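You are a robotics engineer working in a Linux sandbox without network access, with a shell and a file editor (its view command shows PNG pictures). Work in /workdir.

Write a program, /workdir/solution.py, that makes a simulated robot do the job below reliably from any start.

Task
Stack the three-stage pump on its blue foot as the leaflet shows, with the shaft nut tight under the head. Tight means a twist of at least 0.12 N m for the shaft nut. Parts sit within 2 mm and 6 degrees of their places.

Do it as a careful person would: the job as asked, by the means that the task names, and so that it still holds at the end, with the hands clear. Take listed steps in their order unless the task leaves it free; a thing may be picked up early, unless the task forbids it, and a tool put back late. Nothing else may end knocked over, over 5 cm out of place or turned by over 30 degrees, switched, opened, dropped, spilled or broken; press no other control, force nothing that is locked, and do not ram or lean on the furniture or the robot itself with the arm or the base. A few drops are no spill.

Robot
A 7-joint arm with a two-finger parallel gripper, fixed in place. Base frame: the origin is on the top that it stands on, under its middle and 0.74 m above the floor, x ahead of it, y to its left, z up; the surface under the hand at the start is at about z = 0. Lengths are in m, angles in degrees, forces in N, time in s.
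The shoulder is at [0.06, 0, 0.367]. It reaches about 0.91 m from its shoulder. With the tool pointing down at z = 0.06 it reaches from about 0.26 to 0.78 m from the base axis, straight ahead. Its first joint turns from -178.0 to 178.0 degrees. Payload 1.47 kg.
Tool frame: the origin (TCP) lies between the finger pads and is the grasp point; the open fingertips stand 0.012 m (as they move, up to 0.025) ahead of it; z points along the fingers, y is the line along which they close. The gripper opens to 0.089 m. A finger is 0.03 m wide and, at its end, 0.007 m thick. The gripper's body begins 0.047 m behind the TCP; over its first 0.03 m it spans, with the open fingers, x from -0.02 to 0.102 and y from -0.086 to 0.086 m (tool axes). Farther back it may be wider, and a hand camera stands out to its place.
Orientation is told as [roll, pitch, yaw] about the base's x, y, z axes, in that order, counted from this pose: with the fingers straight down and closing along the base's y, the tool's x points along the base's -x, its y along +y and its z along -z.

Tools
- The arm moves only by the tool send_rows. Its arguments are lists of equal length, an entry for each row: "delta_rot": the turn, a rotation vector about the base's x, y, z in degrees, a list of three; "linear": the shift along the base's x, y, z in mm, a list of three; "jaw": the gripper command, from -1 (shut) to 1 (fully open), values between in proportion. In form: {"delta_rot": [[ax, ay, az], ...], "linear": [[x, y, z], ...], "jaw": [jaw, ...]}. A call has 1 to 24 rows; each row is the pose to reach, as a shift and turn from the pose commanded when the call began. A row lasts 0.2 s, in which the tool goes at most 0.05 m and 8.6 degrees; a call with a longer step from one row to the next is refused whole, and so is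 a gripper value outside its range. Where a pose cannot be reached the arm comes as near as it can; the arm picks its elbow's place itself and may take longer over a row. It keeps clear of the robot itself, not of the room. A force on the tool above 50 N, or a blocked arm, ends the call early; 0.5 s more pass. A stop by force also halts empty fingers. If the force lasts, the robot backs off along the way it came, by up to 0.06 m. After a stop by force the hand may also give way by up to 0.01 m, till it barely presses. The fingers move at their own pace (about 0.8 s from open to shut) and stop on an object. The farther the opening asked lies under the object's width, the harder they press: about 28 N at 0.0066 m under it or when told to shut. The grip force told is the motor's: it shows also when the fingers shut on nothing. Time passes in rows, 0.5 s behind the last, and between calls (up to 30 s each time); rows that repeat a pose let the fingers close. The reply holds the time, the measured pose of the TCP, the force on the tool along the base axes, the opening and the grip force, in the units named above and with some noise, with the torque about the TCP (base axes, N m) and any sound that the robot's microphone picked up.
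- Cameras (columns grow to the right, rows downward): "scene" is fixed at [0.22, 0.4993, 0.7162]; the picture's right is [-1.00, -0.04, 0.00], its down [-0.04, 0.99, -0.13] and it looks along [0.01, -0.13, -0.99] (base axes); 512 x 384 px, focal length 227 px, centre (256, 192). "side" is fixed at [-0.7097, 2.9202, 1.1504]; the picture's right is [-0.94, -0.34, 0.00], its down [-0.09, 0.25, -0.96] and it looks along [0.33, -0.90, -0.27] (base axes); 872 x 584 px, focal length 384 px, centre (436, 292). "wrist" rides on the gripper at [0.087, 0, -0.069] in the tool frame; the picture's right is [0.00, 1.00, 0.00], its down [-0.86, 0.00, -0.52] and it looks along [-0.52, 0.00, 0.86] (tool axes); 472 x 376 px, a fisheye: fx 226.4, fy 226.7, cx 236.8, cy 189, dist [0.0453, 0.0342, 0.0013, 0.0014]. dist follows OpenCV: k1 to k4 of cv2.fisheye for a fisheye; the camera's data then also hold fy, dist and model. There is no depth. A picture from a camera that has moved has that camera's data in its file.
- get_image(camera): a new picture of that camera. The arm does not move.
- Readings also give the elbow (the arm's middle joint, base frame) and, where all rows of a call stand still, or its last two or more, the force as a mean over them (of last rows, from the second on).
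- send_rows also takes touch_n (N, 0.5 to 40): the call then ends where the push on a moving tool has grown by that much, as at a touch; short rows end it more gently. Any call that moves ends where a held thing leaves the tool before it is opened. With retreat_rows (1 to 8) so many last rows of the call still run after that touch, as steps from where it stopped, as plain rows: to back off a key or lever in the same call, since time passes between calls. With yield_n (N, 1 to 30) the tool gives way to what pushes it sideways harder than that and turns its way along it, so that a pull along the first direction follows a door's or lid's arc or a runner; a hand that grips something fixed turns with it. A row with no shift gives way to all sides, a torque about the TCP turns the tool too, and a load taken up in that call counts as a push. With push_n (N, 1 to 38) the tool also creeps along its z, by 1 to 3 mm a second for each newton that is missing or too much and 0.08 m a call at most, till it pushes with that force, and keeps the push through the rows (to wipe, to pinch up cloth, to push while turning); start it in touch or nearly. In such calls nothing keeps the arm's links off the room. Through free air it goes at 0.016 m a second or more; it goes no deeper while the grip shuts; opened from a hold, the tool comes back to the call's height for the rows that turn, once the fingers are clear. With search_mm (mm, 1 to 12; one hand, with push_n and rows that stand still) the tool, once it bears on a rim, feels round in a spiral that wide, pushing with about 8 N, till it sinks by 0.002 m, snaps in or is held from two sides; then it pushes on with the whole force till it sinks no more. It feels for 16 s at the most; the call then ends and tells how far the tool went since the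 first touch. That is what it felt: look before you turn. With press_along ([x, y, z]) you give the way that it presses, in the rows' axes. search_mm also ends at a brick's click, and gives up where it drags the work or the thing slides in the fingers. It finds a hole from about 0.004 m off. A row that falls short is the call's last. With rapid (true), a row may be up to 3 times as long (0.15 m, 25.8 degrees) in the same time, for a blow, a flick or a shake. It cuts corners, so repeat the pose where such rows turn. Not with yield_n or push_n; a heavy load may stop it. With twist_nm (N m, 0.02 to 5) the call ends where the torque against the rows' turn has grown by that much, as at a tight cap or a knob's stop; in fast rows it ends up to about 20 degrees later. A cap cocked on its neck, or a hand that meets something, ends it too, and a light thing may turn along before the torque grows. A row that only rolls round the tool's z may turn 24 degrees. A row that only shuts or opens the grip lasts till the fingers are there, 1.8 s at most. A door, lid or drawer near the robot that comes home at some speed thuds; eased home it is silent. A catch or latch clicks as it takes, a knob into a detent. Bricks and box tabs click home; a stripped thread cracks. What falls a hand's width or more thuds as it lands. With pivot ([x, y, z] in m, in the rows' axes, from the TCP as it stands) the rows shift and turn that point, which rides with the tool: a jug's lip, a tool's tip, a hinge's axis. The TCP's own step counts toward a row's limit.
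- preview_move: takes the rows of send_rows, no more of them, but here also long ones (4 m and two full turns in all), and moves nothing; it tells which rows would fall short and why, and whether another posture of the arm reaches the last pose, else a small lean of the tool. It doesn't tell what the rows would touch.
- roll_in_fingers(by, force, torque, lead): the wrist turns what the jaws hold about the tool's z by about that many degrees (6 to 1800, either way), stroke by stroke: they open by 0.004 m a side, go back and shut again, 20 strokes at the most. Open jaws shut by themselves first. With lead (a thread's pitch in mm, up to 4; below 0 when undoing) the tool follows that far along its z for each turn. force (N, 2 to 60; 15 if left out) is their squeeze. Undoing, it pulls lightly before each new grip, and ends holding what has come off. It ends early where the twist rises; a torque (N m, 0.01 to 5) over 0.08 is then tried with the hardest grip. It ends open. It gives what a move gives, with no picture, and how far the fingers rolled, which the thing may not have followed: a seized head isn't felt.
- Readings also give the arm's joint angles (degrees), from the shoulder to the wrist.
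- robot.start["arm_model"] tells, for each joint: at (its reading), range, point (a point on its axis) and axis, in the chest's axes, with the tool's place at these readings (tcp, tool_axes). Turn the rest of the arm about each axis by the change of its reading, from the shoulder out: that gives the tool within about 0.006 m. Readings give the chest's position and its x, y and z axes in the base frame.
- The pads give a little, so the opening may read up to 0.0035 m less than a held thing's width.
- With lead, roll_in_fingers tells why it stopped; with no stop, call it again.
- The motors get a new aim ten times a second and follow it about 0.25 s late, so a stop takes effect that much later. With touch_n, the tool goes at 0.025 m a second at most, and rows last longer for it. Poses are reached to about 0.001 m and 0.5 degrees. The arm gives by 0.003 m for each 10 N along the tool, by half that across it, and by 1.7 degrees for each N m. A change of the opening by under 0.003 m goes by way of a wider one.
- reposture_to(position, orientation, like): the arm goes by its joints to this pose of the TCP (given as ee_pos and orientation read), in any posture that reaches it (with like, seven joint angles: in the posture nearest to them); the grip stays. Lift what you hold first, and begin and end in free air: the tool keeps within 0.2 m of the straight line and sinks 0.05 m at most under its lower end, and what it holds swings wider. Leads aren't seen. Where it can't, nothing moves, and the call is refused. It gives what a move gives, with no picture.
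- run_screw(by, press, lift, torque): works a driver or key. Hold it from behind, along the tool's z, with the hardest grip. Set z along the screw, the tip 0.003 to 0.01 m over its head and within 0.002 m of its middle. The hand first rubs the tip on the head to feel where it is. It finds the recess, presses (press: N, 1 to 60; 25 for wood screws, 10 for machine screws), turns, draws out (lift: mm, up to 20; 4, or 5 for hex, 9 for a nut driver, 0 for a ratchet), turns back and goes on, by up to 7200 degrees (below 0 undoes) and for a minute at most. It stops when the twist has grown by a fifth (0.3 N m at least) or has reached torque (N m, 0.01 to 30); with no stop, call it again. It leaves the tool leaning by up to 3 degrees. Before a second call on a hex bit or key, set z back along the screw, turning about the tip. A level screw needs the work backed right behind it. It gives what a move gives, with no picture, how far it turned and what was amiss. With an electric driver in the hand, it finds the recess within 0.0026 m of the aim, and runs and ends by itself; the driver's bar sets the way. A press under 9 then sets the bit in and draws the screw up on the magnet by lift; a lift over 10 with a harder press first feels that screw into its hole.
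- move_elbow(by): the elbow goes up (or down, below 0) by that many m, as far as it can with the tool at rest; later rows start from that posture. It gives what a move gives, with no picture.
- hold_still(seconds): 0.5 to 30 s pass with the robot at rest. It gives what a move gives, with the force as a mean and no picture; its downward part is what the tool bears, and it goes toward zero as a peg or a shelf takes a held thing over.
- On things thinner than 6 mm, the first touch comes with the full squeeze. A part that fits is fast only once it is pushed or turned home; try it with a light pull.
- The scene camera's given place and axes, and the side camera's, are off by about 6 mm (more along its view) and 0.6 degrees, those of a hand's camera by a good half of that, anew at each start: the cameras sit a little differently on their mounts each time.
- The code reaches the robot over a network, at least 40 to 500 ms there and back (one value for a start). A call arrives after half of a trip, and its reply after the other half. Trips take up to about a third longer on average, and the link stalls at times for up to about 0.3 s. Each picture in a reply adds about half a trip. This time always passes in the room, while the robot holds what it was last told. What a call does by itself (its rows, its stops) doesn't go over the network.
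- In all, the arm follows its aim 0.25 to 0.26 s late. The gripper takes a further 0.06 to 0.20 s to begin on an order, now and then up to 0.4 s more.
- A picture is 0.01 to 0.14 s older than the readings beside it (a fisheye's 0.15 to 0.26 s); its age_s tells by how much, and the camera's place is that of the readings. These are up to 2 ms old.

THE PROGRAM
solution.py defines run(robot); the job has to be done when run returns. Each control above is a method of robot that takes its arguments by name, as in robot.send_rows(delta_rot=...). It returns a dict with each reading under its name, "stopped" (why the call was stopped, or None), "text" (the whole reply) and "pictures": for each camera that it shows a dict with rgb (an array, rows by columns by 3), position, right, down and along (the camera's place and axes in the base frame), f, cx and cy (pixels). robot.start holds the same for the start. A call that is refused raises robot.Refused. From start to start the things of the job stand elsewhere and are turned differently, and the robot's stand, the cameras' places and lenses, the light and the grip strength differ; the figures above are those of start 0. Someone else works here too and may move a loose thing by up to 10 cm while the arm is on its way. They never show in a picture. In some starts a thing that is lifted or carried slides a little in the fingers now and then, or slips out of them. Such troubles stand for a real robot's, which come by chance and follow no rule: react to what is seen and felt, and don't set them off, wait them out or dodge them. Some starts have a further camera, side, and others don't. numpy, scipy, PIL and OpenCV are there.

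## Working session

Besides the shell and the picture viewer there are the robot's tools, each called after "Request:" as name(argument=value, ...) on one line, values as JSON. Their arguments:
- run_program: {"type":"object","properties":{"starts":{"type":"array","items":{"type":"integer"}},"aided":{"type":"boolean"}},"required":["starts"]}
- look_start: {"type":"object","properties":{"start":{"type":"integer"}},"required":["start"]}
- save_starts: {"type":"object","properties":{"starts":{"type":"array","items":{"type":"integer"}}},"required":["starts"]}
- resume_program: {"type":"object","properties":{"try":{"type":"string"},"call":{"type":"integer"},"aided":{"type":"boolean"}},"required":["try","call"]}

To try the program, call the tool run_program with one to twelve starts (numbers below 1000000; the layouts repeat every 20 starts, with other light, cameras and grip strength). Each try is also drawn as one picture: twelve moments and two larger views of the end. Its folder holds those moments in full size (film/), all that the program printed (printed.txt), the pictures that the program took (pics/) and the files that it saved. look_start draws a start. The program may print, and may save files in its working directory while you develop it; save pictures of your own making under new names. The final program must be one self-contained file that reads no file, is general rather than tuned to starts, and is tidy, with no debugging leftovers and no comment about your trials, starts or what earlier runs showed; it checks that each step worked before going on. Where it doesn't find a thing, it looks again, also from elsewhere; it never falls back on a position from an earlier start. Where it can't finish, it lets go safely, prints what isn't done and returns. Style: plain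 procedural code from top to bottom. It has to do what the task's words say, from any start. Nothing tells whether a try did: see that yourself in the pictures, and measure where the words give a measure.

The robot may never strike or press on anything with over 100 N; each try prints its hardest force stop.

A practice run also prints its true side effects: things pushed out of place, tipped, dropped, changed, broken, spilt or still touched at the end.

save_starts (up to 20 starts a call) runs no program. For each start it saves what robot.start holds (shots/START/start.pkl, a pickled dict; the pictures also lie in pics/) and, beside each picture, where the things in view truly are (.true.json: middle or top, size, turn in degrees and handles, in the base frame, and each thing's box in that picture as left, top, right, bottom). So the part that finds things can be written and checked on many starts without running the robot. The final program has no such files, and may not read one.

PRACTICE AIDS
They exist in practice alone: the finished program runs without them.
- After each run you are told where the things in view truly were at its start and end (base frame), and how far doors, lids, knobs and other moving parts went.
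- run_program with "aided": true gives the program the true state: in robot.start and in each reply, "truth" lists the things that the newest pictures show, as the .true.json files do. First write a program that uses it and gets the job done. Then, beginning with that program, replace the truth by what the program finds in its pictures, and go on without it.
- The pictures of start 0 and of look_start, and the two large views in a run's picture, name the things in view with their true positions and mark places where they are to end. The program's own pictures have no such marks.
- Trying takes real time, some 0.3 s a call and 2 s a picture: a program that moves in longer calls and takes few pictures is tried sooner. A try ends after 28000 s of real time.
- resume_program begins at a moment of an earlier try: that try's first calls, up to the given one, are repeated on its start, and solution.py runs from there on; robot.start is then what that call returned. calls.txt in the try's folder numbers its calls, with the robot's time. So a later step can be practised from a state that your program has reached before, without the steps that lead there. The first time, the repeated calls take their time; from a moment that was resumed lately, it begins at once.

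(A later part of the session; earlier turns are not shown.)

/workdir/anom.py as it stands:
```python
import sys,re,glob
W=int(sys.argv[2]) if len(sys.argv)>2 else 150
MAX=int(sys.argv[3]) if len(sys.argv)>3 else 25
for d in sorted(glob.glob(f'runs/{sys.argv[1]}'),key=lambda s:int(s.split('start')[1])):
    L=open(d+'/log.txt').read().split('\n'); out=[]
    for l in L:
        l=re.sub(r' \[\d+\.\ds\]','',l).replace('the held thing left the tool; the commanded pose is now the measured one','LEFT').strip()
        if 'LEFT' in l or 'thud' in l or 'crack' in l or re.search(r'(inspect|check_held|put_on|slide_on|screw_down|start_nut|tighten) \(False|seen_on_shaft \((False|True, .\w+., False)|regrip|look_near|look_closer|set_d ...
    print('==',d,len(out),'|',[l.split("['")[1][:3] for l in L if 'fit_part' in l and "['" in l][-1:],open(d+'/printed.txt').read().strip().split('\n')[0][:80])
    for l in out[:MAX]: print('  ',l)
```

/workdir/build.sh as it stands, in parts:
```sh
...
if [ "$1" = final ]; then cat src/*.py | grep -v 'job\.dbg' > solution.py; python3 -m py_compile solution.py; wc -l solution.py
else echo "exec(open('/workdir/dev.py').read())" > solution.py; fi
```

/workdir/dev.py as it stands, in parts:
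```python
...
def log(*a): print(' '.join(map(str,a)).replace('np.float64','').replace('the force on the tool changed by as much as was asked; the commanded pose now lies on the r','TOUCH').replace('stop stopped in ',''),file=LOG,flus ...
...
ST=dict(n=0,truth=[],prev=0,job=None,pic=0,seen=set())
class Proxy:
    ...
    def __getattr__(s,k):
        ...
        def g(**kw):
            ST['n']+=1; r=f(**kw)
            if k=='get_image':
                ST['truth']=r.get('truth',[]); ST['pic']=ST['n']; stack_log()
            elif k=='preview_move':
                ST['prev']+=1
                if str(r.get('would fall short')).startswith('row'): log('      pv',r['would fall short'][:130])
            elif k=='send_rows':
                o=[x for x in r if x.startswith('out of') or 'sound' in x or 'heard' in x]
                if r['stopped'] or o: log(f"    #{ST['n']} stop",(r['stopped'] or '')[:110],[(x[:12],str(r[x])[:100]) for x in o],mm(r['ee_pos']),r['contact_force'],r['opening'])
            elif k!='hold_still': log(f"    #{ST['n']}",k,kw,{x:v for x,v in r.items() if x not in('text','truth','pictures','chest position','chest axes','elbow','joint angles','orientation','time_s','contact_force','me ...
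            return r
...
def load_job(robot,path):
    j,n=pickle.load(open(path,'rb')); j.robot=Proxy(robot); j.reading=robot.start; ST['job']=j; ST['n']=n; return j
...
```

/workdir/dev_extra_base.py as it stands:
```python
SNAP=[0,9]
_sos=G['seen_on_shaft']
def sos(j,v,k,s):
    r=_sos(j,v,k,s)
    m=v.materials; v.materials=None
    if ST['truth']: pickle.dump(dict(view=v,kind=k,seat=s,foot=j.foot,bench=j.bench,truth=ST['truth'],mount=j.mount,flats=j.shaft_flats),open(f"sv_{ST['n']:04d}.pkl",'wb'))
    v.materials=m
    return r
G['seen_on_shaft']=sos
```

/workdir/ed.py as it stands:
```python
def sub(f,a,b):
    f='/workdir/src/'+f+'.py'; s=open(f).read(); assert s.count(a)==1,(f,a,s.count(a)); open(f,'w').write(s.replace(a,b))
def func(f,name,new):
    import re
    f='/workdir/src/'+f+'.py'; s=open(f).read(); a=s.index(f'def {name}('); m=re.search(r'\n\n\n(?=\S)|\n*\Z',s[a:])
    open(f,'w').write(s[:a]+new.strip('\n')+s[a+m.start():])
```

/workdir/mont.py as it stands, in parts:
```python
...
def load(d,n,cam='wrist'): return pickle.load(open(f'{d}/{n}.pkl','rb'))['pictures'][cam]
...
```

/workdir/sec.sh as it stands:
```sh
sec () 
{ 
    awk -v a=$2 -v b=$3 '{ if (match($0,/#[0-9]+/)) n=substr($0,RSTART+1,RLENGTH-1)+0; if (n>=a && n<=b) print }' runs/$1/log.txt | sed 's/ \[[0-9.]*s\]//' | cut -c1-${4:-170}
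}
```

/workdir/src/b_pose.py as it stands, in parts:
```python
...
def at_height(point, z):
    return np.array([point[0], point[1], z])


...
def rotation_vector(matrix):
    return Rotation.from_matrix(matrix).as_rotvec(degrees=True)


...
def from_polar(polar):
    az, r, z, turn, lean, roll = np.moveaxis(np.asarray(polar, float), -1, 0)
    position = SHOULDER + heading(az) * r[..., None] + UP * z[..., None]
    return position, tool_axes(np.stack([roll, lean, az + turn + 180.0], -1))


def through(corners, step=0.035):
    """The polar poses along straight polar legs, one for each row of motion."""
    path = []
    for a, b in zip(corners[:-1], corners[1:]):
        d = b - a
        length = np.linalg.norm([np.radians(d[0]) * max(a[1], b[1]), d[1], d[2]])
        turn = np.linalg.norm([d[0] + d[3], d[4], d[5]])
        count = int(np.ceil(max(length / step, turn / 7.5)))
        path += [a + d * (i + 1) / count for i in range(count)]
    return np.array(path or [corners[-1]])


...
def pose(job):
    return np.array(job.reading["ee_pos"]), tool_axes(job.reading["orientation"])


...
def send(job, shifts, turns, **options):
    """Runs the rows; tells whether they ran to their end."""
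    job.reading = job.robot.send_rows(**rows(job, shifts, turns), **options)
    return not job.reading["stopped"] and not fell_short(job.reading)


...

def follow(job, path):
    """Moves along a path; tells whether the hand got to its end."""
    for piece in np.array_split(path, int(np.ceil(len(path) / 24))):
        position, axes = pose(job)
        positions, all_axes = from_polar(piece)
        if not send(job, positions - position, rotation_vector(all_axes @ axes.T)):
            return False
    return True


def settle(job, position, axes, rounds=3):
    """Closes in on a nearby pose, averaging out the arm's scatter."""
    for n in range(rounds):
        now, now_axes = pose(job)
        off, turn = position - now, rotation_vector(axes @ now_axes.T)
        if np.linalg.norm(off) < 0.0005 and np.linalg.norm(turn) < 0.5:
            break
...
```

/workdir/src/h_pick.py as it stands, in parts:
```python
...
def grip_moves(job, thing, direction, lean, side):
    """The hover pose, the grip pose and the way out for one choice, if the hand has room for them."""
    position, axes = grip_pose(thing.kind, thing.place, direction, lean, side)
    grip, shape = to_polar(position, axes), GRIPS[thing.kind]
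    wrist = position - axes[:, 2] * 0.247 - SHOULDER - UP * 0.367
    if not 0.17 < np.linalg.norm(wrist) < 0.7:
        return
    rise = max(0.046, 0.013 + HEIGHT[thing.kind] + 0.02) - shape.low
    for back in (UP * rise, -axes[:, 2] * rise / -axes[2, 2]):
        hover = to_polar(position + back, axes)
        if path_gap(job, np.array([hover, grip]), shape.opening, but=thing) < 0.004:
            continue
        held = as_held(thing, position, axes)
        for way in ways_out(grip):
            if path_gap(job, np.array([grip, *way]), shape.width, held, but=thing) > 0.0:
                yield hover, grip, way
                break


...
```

```bash
cd /workdir; python3 anom.py '033_start*' 170 14; grep -H "tighten" runs/033*/log.txt | sed 's/runs.//; s/.log.txt//; s/tighten \[[0-9.]*s\]//' | cut -c1-150
```

```text
== runs/033_start400 0 | ['hea'] calls 486 previews 59
== runs/033_start401 12 | ['hea'] calls 516 previews 66
   #274 t437 put_on (False, [0.092])
   #280 t443 look_near [('cha', 0.208, -0.748, 1.0), ([0.271, -0.365, 0.047], 0), ([0.207, -0.749, 0.019], 0), ([0.27, -0.365, 0.079], 0)]
   #293 row 11: LEFT [] [283.0, -478.3, 107.4] [1.0, -0.3, 1.0] 0.0
   #293 t460 put_on (False, [0.092])
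   #299 t466 look_near [('cha', 0.238, -0.635, 1.0), ([0.271, -0.365, 0.047], 0), ([0.238, -0.631, 0.019], 0), ([0.27, -0.365, 0.079], 0)]
   #342 row 4: the arm was blocked (arm near the robot's body); the commanded pose is now the measured one [] [323.5, 92.1, 80.9] [-0.3, -0.5, -1.2] 0.0219
   #344 row 1: the arm was blocked (arm near the robot's body); the commanded pose is now the measured one [] [323.9, 92.0, 80.7] [-0.6, -0.5, -1.3] 0.0219
   #344 t531 put_on (False, [0.103])
   #346 row 1: the arm was blocked (arm near the robot's body); the commanded pose is now the measured one [] [324.0, 92.0, 80.5] [0.0, -0.2, -1.2] 0.0219
   #347 row 2: the arm was blocked (arm near the robot's body); the commanded pose is now the measured one [] [324.1, 92.0, 80.4] [-0.2, 0.2, -1.5] 0.0219
   #347 t533 back_off (False, [])
   #352 t544 set_down (True, [])
== runs/033_start405 3 | ['hea'] calls 488 previews 56
   #157 t260 put_on (False, [0.055])
   #163 t267 look_near [('spa', 0.484, 0.219, 13.0), ('spa', 0.413, 0.433, 1.0), ([0.435, 0.33, 0.031], 0), ([0.413, 0.434, 0.011], 90), ([0.482, 0.219, 0.008], 0)]
   #278 t449 set_down (True, [])
== runs/033_start412 1 | ['hea'] calls 478 previews 58
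   #96 t147 inspect (False, 'chamber', [0.15], None, [240.8, 453.8], None, 'TRUE [198.0, 486.0, 19.0] yaw 179.0 tilt 0', [16.0, 47.6, 51.6, 147.2, 27.5, -46.7, -52.1])
== runs/033_start413 0 | ['hea'] calls 471 previews 54
== runs/033_start414 4 | ['hea'] calls 461 previews 54
   #59 stop  [('out of reach', "row 1 (row 1: the arm would meet the robot's body; short by 0.003 m and 0.0 degrees)")] [300.4, -219.0, 34.7] [-1.1, 0.6, -0.2] 0.0365
   #61 stop  [('out of reach', "row 3 (row 3: the arm would meet the robot's body; short by 0.009 m and 0.0 degrees)")] [299.6, -219.4, 61.2] [0.2, -0.4, 0.1] 0.0209
   #177 t341 inspect (False, 'chamber', [0.13], None, [220.0, -32.5], None, 'TRUE [181.0, -54.0, 19.0] yaw -4.0 tilt 0', [-10.9, -4.2, 39.5, 174.2, -68.4, 40.0, 165.4])
   #258 stop  [('out of reach', "row 4 (row 4: the arm would meet the robot's body; short by 0.012 m and 0.0 degrees)")] [195.4, -186.1, 69.3] [-0.1, -0.2, -1.0] 0.0209
== runs/033_start415 7 | ['hea'] calls 561 previews 70
   #283 t419 inspect (False, 'chamber', [0.15], None, [266.1, 86.4], None, 'TRUE [225.0, 102.0, 19.0] yaw -31.0 tilt 0', [29.8, 0.6, 23.4, 169.9, -92.7, 38.9, 164.5])
   #286 t424 plan_grip None
   #317 t465 look_again [('hea', 0.726, 0.351, 13.2), ('nut', 0.784, 0.228, 11.4), ('imp', 0.556, 0.086, 9.9), ('cha', 0.711, -0.145, 0.7)]
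   #324 t479 inspect (False, 'chamber', [0.06], None, [710.5, -145.0], None, 'TRUE [225.0, 102.0, 19.0] yaw -31.0 tilt 0', [0.2, 46.5, -11.4, 112.5, -10.4, -18.5, 19.0])
   #324 t479 plan_grip None
   #353 t516 look_again [('imp', 0.556, 0.086, 14.9), ('hea', 0.726, 0.351, 13.2), ('nut', 0.784, 0.228, 11.4), ('cha', 0.222, 0.097, 4.4)]
   #441 t656 set_down (True, [])
== runs/033_start416 5 | ['hea'] calls 505 previews 60
   #87 t135 inspect (False, 'chamber', [0.24], None, [725.6, 166.5], None, 'TRUE [699.0, 164.0, 19.0] yaw 113.0 tilt 0', [21.2, 48.3, 1.0, 106.5, 21.7, -15.5, -15.6])
   #284 t429 plan_grip None
   #284 t429 look_closer [('nut', 0.376, 0.292, 12.5), ('hea', 0.264, 0.266, 9.7), ('imp', 0.274, 0.457, 7.6), ('cha', 0.69, 0.685, 0.2)]
   #284 t429 plan_grip None
   #316 t469 look_again [('nut', 0.371, 0.291, 13.5), ('imp', 0.274, 0.457, 10.3), ('hea', 0.264, 0.266, 9.7), ('cha', 0.703, 0.163, 4.1)]
== runs/033_start417 1 | ['hea'] calls 483 previews 70
   #342 stop  [('out of reach', "row 4 (row 4: the arm would meet the robot's body; short by 0.011 m and 0.0 degrees)")] [225.7, -180.4, 76.6] [0.0, -0.2, -1.0] 0.0219
== runs/033_start418 3 | ['hea'] calls 556 previews 82
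   #192 t296 inspect (False, 'chamber', [0.02], None, [75.4, 414.4], None, 'TRUE [47.0, 343.0, 19.0] yaw 3.0 tilt 0', [-46.5, -37.6, 143.2, 162.3, -9.2, -53.1, 30.4])
   #299 t457 plan_grip None
   #357 t524 look_again [('nut', 0.492, 0.195, 18.5), ('imp', 0.554, 0.069, 17.0), ('hea', 0.68, 0.11, 16.1), ('cha', 0.044, 0.341, 5.3)]
== runs/033_start419 5 | ['hea'] calls 493 previews 60
   #263 row 13: LEFT [('heard', 'thud')] [375.4, -362.9, 178.0] [-1.9, -2.1, -0.3] 0.0001
   #263 t465 put_on (False, [0.087])
   #269 t473 seen_on_shaft (False, 'spacer', False, [-0.02, 0.0], [0.0, 0.0, 40.0], 0, [])
   #273 t478 look_near [('spa', 0.507, -0.286, 1.0), ([0.508, -0.285, 0.008], 180)]
   #346 t606 inspect (False, 'impeller', [0.06], None, [302.0, -692.9], None, 'TRUE [273.0, -775.0, 8.0] yaw -97.0 tilt 0', [-70.7, 57.4, 2.2, 93.3, 12.3, -10.8, -12.4])
== runs/033_start422 1 | ['hea'] calls 469 previews 65
   #186 t305 inspect (False, 'chamber', [0.21], None, [413.5, 262.6], None, 'TRUE [417.0, 238.0, 19.0] yaw 31.0 tilt 0', [34.5, 33.0, 13.8, 157.3, 15.4, -51.2, -7.3])
033_start400:#448 t854  ((0.175), [0.16, 0.16, 0.18, 18.8])
033_start401:#463 t837  ((0.15500000000000003), [0.15, 0.13, 0.16, 19.1])
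033_start405:#450 t842  ((0.15299999999999997), [0.14, 0.14, 0.15, 18.6])
033_start412:#441 t815  ((0.16699999999999998), [0.15, 0.17, 0.15, 18.8])
033_start413:#432 t779  ((0.16699999999999998), [0.16, 0.17, 0.16, 18.9])
033_start414:#425 t940  ((0.178), [0.13, 0.18, 0.15, 18.6])
033_start415:#520 t895  ((0.147), [0.14, 0.15, 0.15, 18.7])
033_start416:#460 t823  ((0.16799999999999998), [0.14, 0.17, 0.17, 18.9])
033_start417:#436 t828  ((0.14400000000000004), [0.13, 0.14, 0.14, 18.8])
033_start418:#506 t849  ((0.152), [0.15, 0.14, 0.13, 18.9])
033_start419:#453 t915  ((0.158), [0.14, 0.15, 0.16, 18.6])
033_start422:#430 t810  ((0.15500000000000003), [0.15, 0.16, 0.08, 18.8])
```

View /workdir/runs/033_start401/film.png

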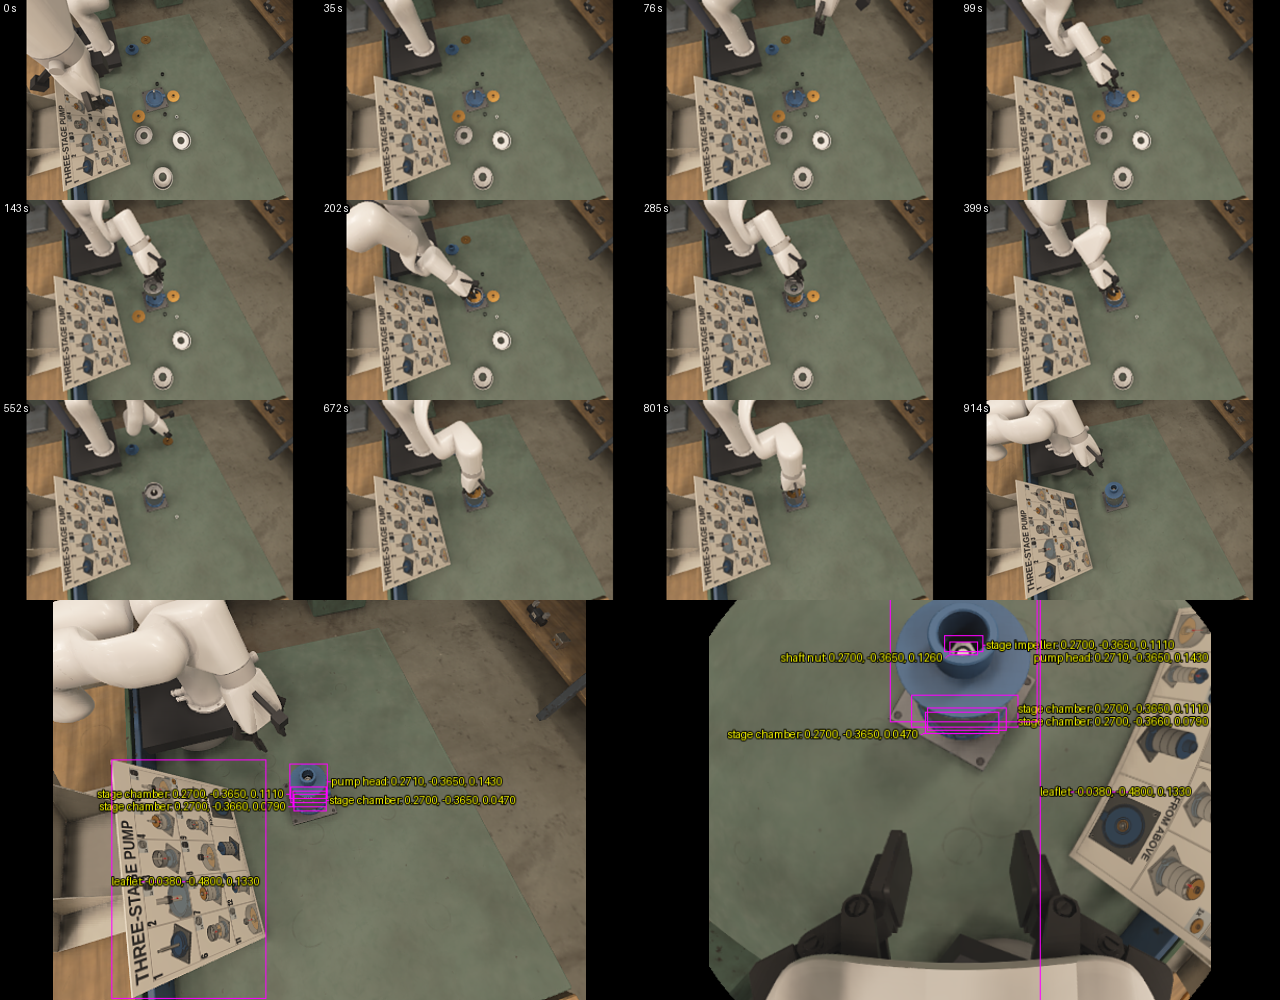

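```bash
cd /workdir; . ./sec.sh; sec 033_start401 463 520 250; ls runs/033_start401/pics | tail -12; python3 - <<'EOF'
import json,glob
for f in sorted(glob.glob('/workdir/runs/033_start401/pics/*.json'))[-8:]:
    d=json.load(open(f)); print(f[-22:], d if 'true' not in f and 0 else '', list(d)[:12] if isinstance(d,dict) else [(t['centre']) for t in d if t['name']=='leaflet'])
EOF
sec 033_start401 325 356 250
```

```text
#463 t837 tighten ((0.15500000000000003), [0.15, 0.13, 0.16, 19.1])
#463 t837 screw_down (True, [0.119])
#463 t837 put_on (True, [0.119])
   STACK nut [-0.5, -0.2, 126.0] tilt 0 yaw 177.0
#469 t843 seen_on_shaft (True, 'nut', True, [1.16, 0.97], [-0.1, 0.2, 1.9], (3.9), [([-0.5, -0.2, -0.5], 0, 177.0)])
#469 t843 fit_part (False, ['nut', 0.119])
      pv row 10, 11, 12, 13, 14, 15, 16, 17, 18, 19, 20, 21, 22, 23, 24 (row 10: the arm would meet the robot's body; short by 0.006 m and 
#471 t843 plan_grip ('head', [229.8, 32.5], 'r', (0.17), 'turn', 60, (40, 0), 26)
#475 t852 inspect (True, 'head', [0.62], None, [220.0, 29.2], None, 'TRUE [219.0, 30.0, 19.0] yaw 82.0 tilt 0', [82.9, -38.8, -143.1, 156.8, -160.4, -20.1, 28.3])
#475 t852 pick None
    #478 reposture_to {'position': [0.5048912286353188, 0.06761504775829505, 0.42], 'orientation': [0.0, 0.0, -171.35825718711635], 'like': [8.641742812883658, -5, 0, 110, 0, 75, 0]} {'stopped': None, 'ee_pos': [0.5049, 0.0676, 0.4204], 'opening': 0.
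      pv row 15, 16, 17, 18, 19, 20 (row 15: the arm would meet the robot's body; short by 0.014 m and 0.0 degrees; no clear posture reache
      pv row 17, 18, 19, 20, 21, 22 (row 17: the arm would meet the robot's body; short by 0.006 m and 0.0 degrees; no clear posture reache
      pv row 16, 17, 18, 19, 20 (row 16: the arm would meet the robot's body; short by 0.004 m and 0.0 degrees; no clear posture reaches th
      pv row 17, 18, 19, 20, 21 (row 17: the arm would meet the robot's body; short by 0.014 m and 0.0 degrees; no clear posture reaches th
#483 t862 plan_grip ('head', [220.0, 29.2], 'r', (0.16), 'turn', 90, (40, 0), 15)
#486 t868 inspect (True, 'head', [0.62], None, [220.3, 28.9], None, 'TRUE [219.0, 30.0, 19.0] yaw 82.0 tilt 0', [51.1, -22.6, -92.2, 174.0, 6.9, 35.6, -142.2])
#488 t870 settle ([-0.4, 0.0, -1.0], [0.2, -0.1, -0.3])
#491 t875 settle ([0.1, 0.1, -0.1], [-0.4, 0.1, -0.1])
#493 t879 pick off [-22.4, 0.0, 37.2] centre [219.4, 29.2, 68.6] tiltvec [-0.1, -0.4] flats 0.5 w 0.0399
      pv row 16 (row 16: the arm would meet the robot's body; short by 0.013 m and 6.0 degrees; another posture of the arm reaches the last
#495 t879 low_route True
#495 t879 plan_placing (0, 31)
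   reckoned [273.5, -364.3, 165.5]
#499 t890 check_held (True, 0.59, 'off [-23.4, -0.3, 38.7] centre [274.1, -364.2, 163.6] tiltvec [0.8, -0.2] flats 19.8 w 0.0398', 'TRUE [274.0, -365.0, 165.0] yaw -78.0 tilt 0')
#502 t893 settle ([-0.3, -0.5, -0.7], [0.1, 0.3, 0.0])
#503 t894 lower (True, 'for', 133.0, [-1.9, -0.3, 133.1])
#505 t896 settle ([0.2, -0.4, -0.1], [0.1, -0.1, -0.0])
    #506 row 11: TOUCH [] [266.4, -359.1, 167.0] [-0.2, 1.8, -3.5] 0.0398
#506 t899 lower (False, 'for', 121.0, [-0.0, -0.3, 122.4])
#507 t904 wriggle ([-0.5, 0.2, 122.2], [-0.3, 0.3, -1.6])
   STACK chamber [-0.5, -1.2, 79.0] tilt 0 yaw 113.0
   STACK head [-0.5, -0.2, 143.0] tilt 0 yaw -78.0
   reckoned [270.1, -364.6, 141.2]
#509 t905 check_held (True, 0.63, 'off [-23.3, -0.4, 38.7] centre [270.5, -364.6, 141.2] tiltvec [0.0, 0.1] flats 19.8 w 0.0398', 'TRUE [270.0, -365.0, 143.0] yaw -78.0 tilt 0')
#509 t905 settle ([-0.0, 0.2, 0.0], [0.0, 0.0, 0.0])
#509 t905 slide_on (True, [0.124, (-60.016)])
#510 t907 put_on (True, [0.124])
   STACK head [0.5, -0.2, 143.0] tilt 0 yaw -78.0
#516 t913 seen_on_shaft (True, 'head', True, [0.73, 1.0], [0.2, -0.7, -0.4], (1.1), [([0.5, -0.2, 0.0], 0, -78.0)])
#516 t913 fit_part (False, ['head', 0.124])
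521_wrist.json
521_wrist.png
528_wrist.json
528_wrist.png
539_wrist.json
539_wrist.png
553_wrist.json
553_wrist.png
563_wrist.json
563_wrist.png
570_wrist.json
570_wrist.png
01/pics/437_wrist.json  ['position', 'right', 'down', 'along', 'f', 'cx', 'cy', 'fy', 'dist', 'model', 'age_s']
01/pics/441_wrist.json  ['position', 'right', 'down', 'along', 'f', 'cx', 'cy', 'fy', 'dist', 'model', 'age_s']
01/pics/521_wrist.json  ['position', 'right', 'down', 'along', 'f', 'cx', 'cy', 'fy', 'dist', 'model', 'age_s']
01/pics/528_wrist.json  ['position', 'right', 'down', 'along', 'f', 'cx', 'cy', 'fy', 'dist', 'model', 'age_s']
01/pics/539_wrist.json  ['position', 'right', 'down', 'along', 'f', 'cx', 'cy', 'fy', 'dist', 'model', 'age_s']
01/pics/553_wrist.json  ['position', 'right', 'down', 'along', 'f', 'cx', 'cy', 'fy', 'dist', 'model', 'age_s']
01/pics/563_wrist.json  ['position', 'right', 'down', 'along', 'f', 'cx', 'cy', 'fy', 'dist', 'model', 'age_s']
01/pics/570_wrist.json  ['position', 'right', 'down', 'along', 'f', 'cx', 'cy', 'fy', 'dist', 'model', 'age_s']
#325 t503 check_held (True, 1.02, 'off [-24.3, 42.5, 39.8] centre [270.1, -364.6, 110.9] tiltvec [-0.3, 0.2] flats 14.4 w 0.0066', 'TRUE [270.0, -365.0, 111.0] yaw -78.0 tilt 0')
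#325 t503 settle ([-0.3, 0.1, 0.0], [0.0, 0.0, 0.0])
#325 t503 slide_on (True, [0.092, (-60.016)])
#326 t506 put_on (True, [0.092])
#332 t512 seen_on_shaft (True, 'chamber', True, [1.16, 0.97], [-0.6, -0.5, -0.3], (0.6), [([-0.5, -0.2, 0.0], 0, -78.0)])
#332 t512 fit_part (False, ['chamber', 0.092])
#333 t512 plan_grip ('impeller', [333.4, 92.2], 'r', (0.29), 'turn', -15, (40, 0), 31)
#337 t522 inspect (True, 'impeller', [0.59], None, [331.7, 91.7], (27.4), 'TRUE [331.0, 92.0, 8.0] yaw -92.0 tilt 0', [-34.2, 10.6, 54.2, 171.1, -153.9, 40.7, 166.5])
#339 t524 settle ([-0.2, 0.3, -0.4], [-0.3, -0.0, -0.1])
#340 t526 settle ([0.0, -0.2, -0.4], [-0.3, -0.1, -0.1])
    #342 row 4: the arm was blocked (arm near the robot's body); the commanded pose is now the measured one [] [323.5, 92.1, 80.9] [-0.3, -0.5, -1.2] 0.0219
#342 t530 pick off [-17.9, 0.0, 33.3] centre [331.2, 92.6, 51.9] tiltvec [-0.1, -0.5] flats 27.3 w 0.0219
#342 t530 low_route False
#343 t530 plan_placing (6, 20)
    #344 row 1: the arm was blocked (arm near the robot's body); the commanded pose is now the measured one [] [323.9, 92.0, 80.7] [-0.6, -0.5, -1.3] 0.0219
#344 t531 put_on (False, [0.103])
    #346 row 1: the arm was blocked (arm near the robot's body); the commanded pose is now the measured one [] [324.0, 92.0, 80.5] [0.0, -0.2, -1.2] 0.0219
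    #347 row 2: the arm was blocked (arm near the robot's body); the commanded pose is now the measured one [] [324.1, 92.0, 80.4] [-0.2, 0.2, -1.5] 0.0219
#347 t533 back_off (False, [])
    #350 row 20: TOUCH [] [470.9, 37.9, 36.8] [-1.8, 0.1, 1.2] 0.0219
#350 t540 lower (False, 'for', -6.0, [208.0, 401.2, -0.2])
#352 t544 set_down (True, [])
    #355 reposture_to {'position': [0.5081042170928474, 0.04126270257273966, 0.42], 'orientation': [0.0, 0.0, -174.7388793534657], 'like': [5.261120646534262, -5, 0, 110, 0, 75, 0]} {'stopped': None, 'ee_pos': [0.5081, 0.0404, 0.4201], 'opening': 0.0
#356 t549 plan_grip ('impeller', [478.4, 36.6], 'r', (0.42), 'turn', 0, (40, 0), 11)
```

```bash
cd /workdir; sed -n 486,517p runs/033_start401/calls.txt | tr '\n' ';'; cat > dev_extra.py <<'EOF'
exec(open('/workdir/dev_extra_base.py').read())
def RUN(robot):
    j=load_job(robot,'/workdir/runs/033_start401/snap_9.pkl')
    j.stack_top=0.134; j.things=[t for t in j.things if t.kind=='head']; j.left['nut']=0
    def tell(tag):
        r=robot.get_image(camera='scene')
        pts=G['joint_frames'](j.arm,np.radians(j.reading['joint angles']))[0]
        gap=[round(float(G['polytope_gap'](j.leaflet,p)),3) for p in (pts[3],(pts[3]+pts[5])/2,pts[5],pts[6])]
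        print(tag,j.reading['ee_pos'],j.reading['joint angles'],'elbow',j.reading['elbow'],gap,[t['centre'] for t in r['truth'] if t['name']=='leaflet'],flush=True)
    def follow(job,path):
        for piece in np.array_split(path,int(np.ceil(len(path)/4))):
            position,axes=G['pose'](job); P,A=G['from_polar'](piece)
            ok=G['send'](job,P-position,G['rotation_vector'](A@axes.T))
            if job.jaw==-1 or ST.get('on'): ST['on']=1; tell('f')
            if not ok: return False
        return True
    G['follow']=follow
    j.things[0].place=np.array([0.220,0.0292,0]); j.things[0].doubt=0.001; j.target=j.things[0]
    tell('start')
    G['fit_part'](j,'head',0.124)
    tell('end')
EOF
```

```text
486 867.9 s get_image;487 869.2 s send_rows;488 870.4 s send_rows;489 873.3 s send_rows;490 874.2 s send_rows;491 875.1 s send_rows;492 876.8 s send_rows;493 879.0 s send_rows;494 879.2 s preview_move;495 879.5 s preview_move;496 884.8 s send_rows;497 888.5 s send_rows;498 889.6 s hold_still;499 889.8 s get_image;500 890.9 s send_rows;501 891.8 s send_rows;502 892.7 s send_rows;503 893.9 s send_rows;504 894.8 s send_rows;505 895.8 s send_rows;506 898.7 s send_rows;507 904.2 s send_rows;508 905.4 s hold_still;509 905.5 s get_image;510 907.4 s send_rows;511 908.6 s send_rows;512 910.5 s send_rows;513 910.8 s preview_move;514 912.2 s send_rows;515 913.4 s hold_still;516 913.6 s get_image;
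```

Request:
resume_program(try="033_start401", call=478, aided=true)

```text
start 401: the program ran to its end; ended at 929 s after 62 calls; force stops 0; side effects: none; picture: runs/034_start401/film.png
truly, at the start (base frame, m): shaft spacer middle [0.311, -0.272, 0.008], turned -7.0 degrees; stage chamber middle [0.16, -0.548, 0.019], turned 90.0 degrees; stage impeller middle [0.381, -0.375, 0.008], turned 83.0 degrees; shaft spacer middle [0.301, -0.468, 0.008], turned -143.0 degrees; stage chamber middle [0.2, -0.759, 0.019], turned -98.0 degrees; stage impeller middle [0.156, -0.437, 0.008], turned -73.0 degrees; shaft spacer middle [0.362, -0.215, 0.008], turned 111.0 degrees; stage chamber middle [0.339, -0.626, 0.019], turned 106.0 degrees; stage impeller middle [0.331, 0.092, 0.008], turned -92.0 degrees; pump head middle [0.219, 0.03, 0.019], turned 82.0 degrees; shaft nut middle [0.358, -0.502, 0.008], turned -133.0 degrees; leaflet middle [-0.045, -0.458, 0.133], turned 93.0 degrees
truly, at the end (base frame, m): stage chamber middle [0.27, -0.365, 0.047], turned 108.0 degrees; stage impeller middle [0.27, -0.365, 0.079], turned 85.0 degrees; stage chamber middle [0.271, -0.366, 0.111], turned -78.0 degrees; stage impeller middle [0.27, -0.365, 0.047], turned -28.0 degrees; stage chamber middle [0.27, -0.366, 0.079], turned 112.0 degrees; stage impeller middle [0.27, -0.365, 0.111], turned -152.0 degrees; pump head middle [0.271, -0.366, 0.143], turned -79.0 degrees; shaft nut middle [0.27, -0.365, 0.126], turned 177.0 degrees; leaflet middle [-0.039, -0.477, 0.133], turned 94.0 degrees
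start [0.505, 0.0676, 0.4206] [4.3, -5.9, 4.2, 108.1, 0.3, 77.6, -0.2] elbow [0.0808, 0.004, 0.6659] [0.394, 0.52, 0.671, 0.688] []
f [0.2209, 0.0219, 0.0924] [58.0, -22.2, -98.5, 173.7, 9.0, 33.0, -144.0] elbow [0.0405, -0.1271, 0.6355] [0.365, 0.305, 0.293, 0.273] []
f [0.2521, 0.0041, 0.0973] [47.2, -26.8, -94.8, 176.1, 15.9, 24.7, -136.7] elbow [0.0071, -0.1348, 0.6258] [0.356, 0.279, 0.278, 0.271] []
f [0.2918, -0.0295, 0.0976] [45.9, -38.0, -98.7, 179.1, 26.2, 3.7, -127.1] elbow [-0.034, -0.1707, 0.5935] [0.323, 0.247, 0.265, 0.267] []
f [0.3203, -0.0767, 0.0993] [30.7, -66.7, -129.1, 167.5, -122.2, 19.4, -2.2] elbow [-0.1616, -0.1792, 0.4556] [0.182, 0.115, 0.183, 0.269] []
f [0.3446, -0.1325, 0.0971] [19.3, -87.6, -129.0, 168.8, -146.5, 43.8, 29.0] elbow [-0.2042, -0.1364, 0.3468] [0.112, 0.108, 0.198, 0.284] []
f [0.354, -0.1958, 0.0977] [24.1, -96.9, -124.5, 168.4, -159.2, 66.6, 59.9] elbow [-0.1853, -0.1537, 0.2984] [0.09, 0.099, 0.233, 0.307] []
f [0.3526, -0.2477, 0.1298] [38.6, -94.2, -104.7, 166.0, -145.2, 87.5, 86.0] elbow [-0.1371, -0.2219, 0.3312] [0.062, 0.153, 0.298, 0.348] [[-0.04, -0.475, 0.133]]
f [0.3245, -0.294, 0.1889] [26.6, -94.1, -91.4, 166.0, -130.9, 81.6, 74.5] elbow [-0.1796, -0.1765, 0.3456] [0.075, 0.136, 0.293, 0.351] [[-0.039, -0.477, 0.133]]
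f [0.2663, -0.3581, 0.1896] [11.0, -94.0, -94.2, 161.8, -128.8, 68.5, 59.0] elbow [-0.2175, -0.1077, 0.3427] [0.141, 0.09, 0.234, 0.298] [[-0.039, -0.477, 0.133]]
f [0.2084, -0.2554, 0.1949] [-1.0, -92.0, -76.6, 172.0, -93.0, 80.9, 52.2] elbow [-0.2329, -0.0446, 0.3679] [0.203, 0.135, 0.245, 0.285] [[-0.039, -0.477, 0.133]]
end [0.2085, -0.2554, 0.1949] [-1.0, -92.1, -76.6, 172.0, -93.0, 80.9, 52.2] elbow [-0.2329, -0.0446, 0.3679] [0.203, 0.135, 0.245, 0.286] [[-0.039, -0.477, 0.133]]
calls 433 previews 8
```

```bash
cd /workdir; python3 - <<'EOF'
s=open('dev_extra.py').read()
s=s.replace("""            if not ok: return False
""","""            if j.reading['elbow'][2]<0.6:
                j.reading=j.robot.move_elbow(by=0.15); tell('  E'); print('    ',j.reading['text'][:0],j.reading['stopped'],j.reading['time_s'])
            if not ok: return False
""")
open('dev_extra.py','w').write(s)
EOF
python3 - <<'EOF'
import pickle
s=pickle.load(open('/workdir/shots/0/start.pkl','rb')); m=s['arm_model']
for k in m: print(k,m[k])
EOF
```

```text
at [76.71, -12.31, 4.35, 122.49, 0.99, 69.79, -99.38]
range [[-175.0, 175.0], [-116.0, 118.0], [-175.0, 175.0], [-3.0, 181.0], [-175.0, 175.0], [-95.0, 178.0], [-175.0, 175.0]]
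point [[0.06, 0.0, 0.0], [0.06, 0.0, 0.0], [0.0456, -0.0608, 0.2863], [0.0535, -0.0101, 0.2975], [0.1089, 0.3336, 0.2519], [0.1089, 0.3336, 0.2519], [0.1213, 0.4086, 0.1549]]
axis [[0.0, 0.0, 1.0], [-0.9732, 0.2298, 0.0], [-0.049, -0.2075, 0.977], [-0.9875, 0.1571, -0.0162], [0.1529, 0.9259, -0.3455], [-0.9866, 0.163, 0.0001], [-0.0001, 0.0001, -1.0]]
slides [False, False, False, False, False, False, False]
tcp [0.1213, 0.4086, 0.0051]
tool_axes [[-1.0, 0.0, 0.0001], [0.0, 1.0, 0.0001], [-0.0001, 0.0001, -1.0]]
```

Request:
resume_program(try="033_start401", call=478, aided=true)

```text
start 401: the program ran to its end; ended at 932 s after 67 calls; force stops 0; side effects: none; picture: runs/035_start401/film.png
truly, at the start (base frame, m): shaft spacer middle [0.311, -0.272, 0.008], turned -7.0 degrees; stage chamber middle [0.16, -0.548, 0.019], turned 90.0 degrees; stage impeller middle [0.381, -0.375, 0.008], turned 83.0 degrees; shaft spacer middle [0.301, -0.468, 0.008], turned -143.0 degrees; stage chamber middle [0.2, -0.759, 0.019], turned -98.0 degrees; stage impeller middle [0.156, -0.437, 0.008], turned -73.0 degrees; shaft spacer middle [0.362, -0.215, 0.008], turned 111.0 degrees; stage chamber middle [0.339, -0.626, 0.019], turned 106.0 degrees; stage impeller middle [0.331, 0.092, 0.008], turned -92.0 degrees; pump head middle [0.219, 0.03, 0.019], turned 82.0 degrees; shaft nut middle [0.358, -0.502, 0.008], turned -133.0 degrees; leaflet middle [-0.045, -0.458, 0.133], turned 93.0 degrees
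truly, at the end (base frame, m): stage chamber middle [0.27, -0.365, 0.047], turned 108.0 degrees; stage chamber middle [0.271, -0.365, 0.111], turned -78.0 degrees; stage chamber middle [0.27, -0.365, 0.079], turned 112.0 degrees; stage impeller middle [0.27, -0.365, 0.111], turned -152.0 degrees; pump head middle [0.271, -0.366, 0.143], turned -78.0 degrees; shaft nut middle [0.27, -0.365, 0.126], turned 177.0 degrees; leaflet middle [-0.045, -0.458, 0.133], turned 93.0 degrees
start [0.5044, 0.0674, 0.4204] [9.4, -5.8, -0.6, 108.0, -0.3, 77.9, 0.2] elbow [0.0818, 0.002, 0.6659] [0.394, 0.52, 0.672, 0.688] []
f [0.2203, 0.0223, 0.0933] [58.1, -22.0, -98.4, 173.5, 9.2, 33.7, -144.5] elbow [0.0422, -0.127, 0.6371] [0.366, 0.306, 0.295, 0.273] []
f [0.2524, 0.0046, 0.0972] [48.1, -26.7, -95.6, 175.7, 16.4, 25.3, -137.3] elbow [0.0069, -0.1368, 0.6259] [0.356, 0.281, 0.279, 0.271] []
f [0.2916, -0.0288, 0.0984] [45.5, -37.7, -97.5, 179.4, 26.6, 3.4, -127.3] elbow [-0.0319, -0.1684, 0.5971] [0.324, 0.248, 0.266, 0.268] []
  E [0.2915, -0.0289, 0.0984] [45.5, -37.7, -97.5, 179.4, 26.6, 3.5, -127.4] elbow [-0.0319, -0.1684, 0.5971] [0.324, 0.248, 0.266, 0.268] []
      None 886.2
f [0.3202, -0.0769, 0.0989] [29.9, -67.6, -129.6, 167.6, -122.5, 20.0, -2.9] elbow [-0.1662, -0.1734, 0.4477] [0.178, 0.111, 0.181, 0.268] []
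  E [0.3206, -0.0765, 0.0985] [53.3, -48.4, -120.7, 157.3, -170.6, 1.7, 74.0] elbow [-0.0468, -0.2188, 0.5441] [0.271, 0.223, 0.255, 0.269] []
      None 892.8
f [0.3443, -0.1314, 0.0976] [42.7, -56.3, -116.3, 163.6, -159.6, 25.4, 78.1] elbow [-0.0958, -0.2079, 0.5093] [0.24, 0.187, 0.242, 0.285] []
  E [0.3445, -0.1313, 0.0975] [53.5, -40.2, -111.9, 161.7, -174.0, 21.0, 111.3] elbow [-0.0204, -0.1955, 0.5769] [0.308, 0.258, 0.285, 0.285] []
      None 896.5
f [0.3536, -0.1955, 0.0973] [54.0, -42.7, -109.3, 162.2, -152.7, 40.2, 115.8] elbow [-0.0242, -0.1987, 0.5711] [0.3, 0.26, 0.295, 0.309] []
  E [0.3541, -0.1959, 0.0978] [96.6, -12.2, -134.4, 158.1, -165.6, 27.4, 161.2] elbow [0.1061, -0.0952, 0.6445] [0.38, 0.366, 0.353, 0.31] []
      None 900.2
f [0.3526, -0.2475, 0.1292] [95.0, -6.9, -134.5, 154.6, -137.1, 24.7, 152.3] elbow [0.1005, -0.0673, 0.6532] [0.383, 0.377, 0.374, 0.347] [[-0.045, -0.458, 0.133]]
f [0.3255, -0.294, 0.1895] [94.6, 5.5, -145.0, 150.6, -143.6, 6.8, 152.8] elbow [0.094, -0.0166, 0.6638] [0.393, 0.379, 0.382, 0.353] [[-0.045, -0.458, 0.133]]
f [0.269, -0.3576, 0.1895] [96.6, 0.3, -157.0, 144.5, -175.0, 4.1, 175.2] elbow [0.0835, -0.0418, 0.6621] [0.39, 0.364, 0.359, 0.304] [[-0.045, -0.458, 0.133]]
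f [0.2078, -0.254, 0.1965] [97.4, 11.4, -163.0, 150.7, -164.8, -20.5, 161.5] elbow [0.0735, 0.0103, 0.6633] [0.394, 0.351, 0.34, 0.286] [[-0.045, -0.458, 0.133]]
end [0.2077, -0.2548, 0.1966] [97.2, 11.2, -162.9, 150.5, -164.8, -20.6, 161.4] elbow [0.0737, 0.0094, 0.6641] [0.394, 0.351, 0.34, 0.287] [[-0.045, -0.458, 0.133]]
calls 434 previews 10
```

```bash
cd /workdir; cat > /tmp/wd.py <<'EOF'
import glob,re,pickle,numpy as np
src=''.join(open(f).read() for f in sorted(glob.glob('/workdir/src/*.py'))); G={'__name__':'s'}; exec(src,G)
s=pickle.load(open('/workdir/shots/0/start.pkl','rb'))
class R: start=s
j=G['new_job'](R)
rows=[]
for f in glob.glob('/workdir/runs/03[3]*/log.txt')+glob.glob('/workdir/runs/02[129]*/log.txt'):
    for l in open(f):
        if ' inspect ' in l:
            m=re.findall(r'\[([-\d., ]+)\]\)\s*$',l)
            if m:
                a=np.array([float(x) for x in m[0].split(',')])
                if len(a)!=7: continue
                p,ax,tcp,T=G['joint_frames'](j.arm,np.radians(a))
                w=tcp-T[:,2]*0.247
                rows.append((np.linalg.norm(w-[0.06,0,0.367]),np.linalg.norm(p[5]-[0.06,0,0.367]),p[3][2],*a))
rows=np.array(sorted(rows)); np.set_printoptions(suppress=True,linewidth=150,precision=2)
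for lo in np.arange(0.14,0.72,0.03):
    r=rows[(rows[:,0]>=lo)&(rows[:,0]<lo+0.03)]
    if len(r): print('%.2f n %3d  w5 %.2f j4 %.0f  |j3| med %.0f max %.0f  |j5| med %.0f max %.0f  elbow z min %.2f'%(lo,len(r),r[:,1].mean(),r[:,6].mean(),np.median(abs(r[:,5])),abs(r[:,5]).max(),np.median(abs(r[:,7])),abs(r[:,7]).max(),r[:,2].min()))
EOF
python3 /tmp/wd.py
```

```text
0.14 n  15  w5 0.18 j4 173  |j3| med 88 max 128  |j5| med 154 max 163  elbow z min 0.28
0.17 n  42  w5 0.19 j4 170  |j3| med 42 max 143  |j5| med 65 max 166  elbow z min 0.36
0.20 n  80  w5 0.19 j4 170  |j3| med 36 max 142  |j5| med 24 max 172  elbow z min 0.44
0.23 n  45  w5 0.22 j4 165  |j3| med 30 max 135  |j5| med 21 max 131  elbow z min 0.49
0.26 n  50  w5 0.25 j4 159  |j3| med 13 max 146  |j5| med 13 max 157  elbow z min 0.51
0.29 n  50  w5 0.28 j4 153  |j3| med 14 max 58  |j5| med 16 max 158  elbow z min 0.53
0.32 n  21  w5 0.31 j4 147  |j3| med 19 max 52  |j5| med 17 max 154  elbow z min 0.50
0.35 n  22  w5 0.34 j4 140  |j3| med 8 max 43  |j5| med 13 max 146  elbow z min 0.50
0.38 n  31  w5 0.37 j4 134  |j3| med 5 max 62  |j5| med 10 max 143  elbow z min 0.47
0.41 n  46  w5 0.39 j4 130  |j3| med 8 max 127  |j5| med 13 max 162  elbow z min 0.49
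0.44 n  12  w5 0.43 j4 121  |j3| med 8 max 57  |j5| med 26 max 119  elbow z min 0.47
0.47 n  37  w5 0.45 j4 115  |j3| med 6 max 125  |j5| med 10 max 146  elbow z min 0.45
0.50 n  37  w5 0.47 j4 110  |j3| med 4 max 45  |j5| med 10 max 74  elbow z min 0.50
0.53 n  44  w5 0.49 j4 105  |j3| med 6 max 40  |j5| med 10 max 59  elbow z min 0.49
0.56 n  23  w5 0.53 j4 94  |j3| med 4 max 126  |j5| med 10 max 121  elbow z min 0.43
0.59 n  32  w5 0.55 j4 88  |j3| med 3 max 42  |j5| med 9 max 56  elbow z min 0.45
0.62 n  29  w5 0.58 j4 77  |j3| med 7 max 41  |j5| med 11 max 55  elbow z min 0.42
0.65 n  10  w5 0.61 j4 61  |j3| med 6 max 17  |j5| med 14 max 43  elbow z min 0.39
```

```bash
cd /workdir; cat > /tmp/e4.py <<'EOF'
from ed import *
func('b_pose','follow','''def follow(job, path):
    """Moves along a path; tells whether the hand got to its end.

    The elbow of a folded or twisted arm swings out and down as the hand goes, so it is raised every few rows.
    """
    while len(path):
        wary = abs(job.reading["joint angles"][2]) > 45 or wrist_reach(*from_polar(path[:24])).min() < 0.21
        piece, path = np.split(path, [4 if wary else 24])
        position, axes = pose(job)
        positions, all_axes = from_polar(piece)
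        if not send(job, positions - position, rotation_vector(all_axes @ axes.T)):
            return False
        if abs(job.reading["joint angles"][2]) > 45 and job.reading["elbow"][2] < 0.56:
            job.reading = job.robot.move_elbow(by=0.15)
    return True
''')
sub('b_pose','''def through(corners''','''def wrist_reach(position, axes):
    """How far the wrist is from the shoulder."""
    return np.linalg.norm(position - axes[..., 2] * 0.247 - at_height(SHOULDER, 0.367), axis=-1)


def through(corners''')
sub('h_pick','''    wrist = position - axes[:, 2] * 0.247 - SHOULDER - UP * 0.367
    if not 0.17 < np.linalg.norm(wrist) < 0.7:
''','''    if not 0.17 < wrist_reach(position, axes) < 0.7:
''')
EOF
python3 /tmp/e4.py; python3 - <<'EOF'
s=open('/workdir/dev.py').read()
s=s.replace("""            if k=='get_image':
""","""            if 'elbow' in r and k!='get_image' and r['elbow'][2]<0.44 and abs(r['joint angles'][2])>30 and k!='hold_still': log(f"    #{ST['n']} LOWELBOW",k,r['elbow'],r['joint angles'])
            if k=='move_elbow': log(f"    #{ST['n']} elbow up",r['elbow'],r['joint angles'],r['stopped'])
            elif k=='get_image':
""")
open('/workdir/dev.py','w').write(s)
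EOF
cp dev_extra_base.py dev_extra.py; cat anom.py; . ./sec.sh; sec 033_start415 280 356 200 | cut -c1-200 | head -30;  sec 033_start418 188 200 200; sec 033_start418 295 360 200
```

```text
import sys,re,glob
W=int(sys.argv[2]) if len(sys.argv)>2 else 150
MAX=int(sys.argv[3]) if len(sys.argv)>3 else 25
for d in sorted(glob.glob(f'runs/{sys.argv[1]}'),key=lambda s:int(s.split('start')[1])):
    L=open(d+'/log.txt').read().split('\n'); out=[]
    for l in L:
        l=re.sub(r' \[\d+\.\ds\]','',l).replace('the held thing left the tool; the commanded pose is now the measured one','LEFT').strip()
        if 'LEFT' in l or 'thud' in l or 'crack' in l or re.search(r'(inspect|check_held|put_on|slide_on|screw_down|start_nut|tighten) \(False|seen_on_shaft \((False|True, .\w+., False)|regrip|look_near|look_closer|set_down|back_off|look_again|plan_\w+ None|logerr|NOTE|force above|blocked|out of',l): out.append(l[:W])
    print('==',d,len(out),'|',[l.split("['")[1][:3] for l in L if 'fit_part' in l and "['" in l][-1:],open(d+'/printed.txt').read().strip().split('\n')[0][:80])
    for l in out[:MAX]: print('  ',l)
#280 t414 plan_grip ('chamber', [266.1, 86.4], 'r', (0.22), 'turn', -45, (40, -1), 12)
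#283 t419 inspect (False, 'chamber', [0.15], None, [266.1, 86.4], None, 'TRUE [225.0, 102.0, 19.0] yaw -31.0 tilt 0', [29.8, 0.6, 23.4, 169.9, -92.7, 38.9, 164.5])
#283 t419 pick None
    #286 reposture_to {'position': [0.44590342885266276, 0.23147039465071517, 0.42], 'orientation': [0.0, 0.0, -149.04406755356854], 'like': [30.95593244643145, -5, 0, 110, 0, 75, 0]} {'stopped': None
#286 t424 plan_grip None
SNAP noplan call 286
#317 t465 look_again [('hea', 0.726, 0.351, 13.2), ('nut', 0.784, 0.228, 11.4), ('imp', 0.556, 0.086, 9.9), ('cha', 0.711, -0.145, 0.7)]
#317 t465 pick None
    #320 reposture_to {'position': [0.4047199994035401, -0.28925442435894266, 0.42], 'orientation': [0.0, 0.0, 140.0], 'like': [-40.0, -5, 0, 110, 0, 75, 0]} {'stopped': None, 'ee_pos': [0.4042, -0.29
#321 t473 plan_grip ('chamber', [710.5, -145.0], 'r', (0.67), 'turn', 0, (40, -1), 16)
#324 t479 inspect (False, 'chamber', [0.06], None, [710.5, -145.0], None, 'TRUE [225.0, 102.0, 19.0] yaw -31.0 tilt 0', [0.2, 46.5, -11.4, 112.5, -10.4, -18.5, 19.0])
#324 t479 pick None
#324 t479 plan_grip None
#353 t516 look_again [('imp', 0.556, 0.086, 14.9), ('hea', 0.726, 0.351, 13.2), ('nut', 0.784, 0.228, 11.4), ('cha', 0.222, 0.097, 4.4)]
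#353 t516 pick None
    #356 reposture_to {'position': [0.28500000000000003, 0.3897114317029974, 0.42], 'orientation': [0.0, 0.0, -120.00000000000001], 'like': [60.0, -5, 0, 110, 0, 75, 0]} {'stopped': None, 'ee_pos': [0
    #188 reposture_to {'position': [0.45775732356239773, 0.21044978392119587, 0.42], 'orientation': [0.0, 0.0, -152.1170900129942], 'like': [27.8829099870058, -5, 0, 110, 0, 75, 0]} {'stopped': None, 
#189 t290 plan_grip ('chamber', [75.4, 414.4], 'r', (0.41), 'turn', 0, (40, -1), 19)
#192 t296 inspect (False, 'chamber', [0.02], None, [75.4, 414.4], None, 'TRUE [47.0, 343.0, 19.0] yaw 3.0 tilt 0', [-46.5, -37.6, 143.2, 162.3, -9.2, -53.1, 30.4])
#192 t296 pick None
    #195 reposture_to {'position': [0.28500000000000003, 0.3897114317029974, 0.42], 'orientation': [0.0, 0.0, -120.00000000000001], 'like': [60.0, -5, 0, 110, 0, 75, 0]} {'stopped': None, 'ee_pos': [0
      pv row 15, 16, 17, 18, 19, 20, 21, 22 (row 15: the arm would meet the robot's body; short by 0.011 m and 1.0 degrees; no clear postur
      pv row 19, 20, 21, 22, 23, 24 (row 19: the arm would meet the robot's body; short by 0.051 m and 0.0 degrees; no clear posture reache
      pv row 14, 15, 16, 17, 18, 19, 20, 21, 22, 23 (row 14: the arm would meet the robot's body; short by 0.01 m and 2.0 degrees; no clear
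      pv row 18, 19, 20, 21, 22, 23, 24 (row 18: the arm would meet the robot's body; short by 0.009 m and 0.0 degrees; no clear posture re
      pv row 13, 14, 15, 16, 17, 18, 19, 20, 21, 22, 23, 24 (row 13: the arm would meet the robot's body; short by 0.01 m and 1.0 degrees; 
    #299 reposture_to {'position': [0.5031634888554937, 0.07814167995011866, 0.42], 'orientation': [0.0, 0.0, -169.99999999999997], 'like': [10.0, -5, 0, 110, 0, 75, 0]} {'stopped': None, 'ee_pos': [0
#299 t457 plan_grip None
SNAP noplan call 299
#357 t524 look_again [('nut', 0.492, 0.195, 18.5), ('imp', 0.554, 0.069, 17.0), ('hea', 0.68, 0.11, 16.1), ('cha', 0.044, 0.341, 5.3)]
#357 t524 pick None
    #360 reposture_to {'position': [0.4047199994035401, -0.28925442435894266, 0.42], 'orientation': [0.0, 0.0, 140.0], 'like': [-40.0, -5, 0, 110, 0, 75, 0]} {'stopped': None, 'ee_pos': [0.4048, -0.28
```

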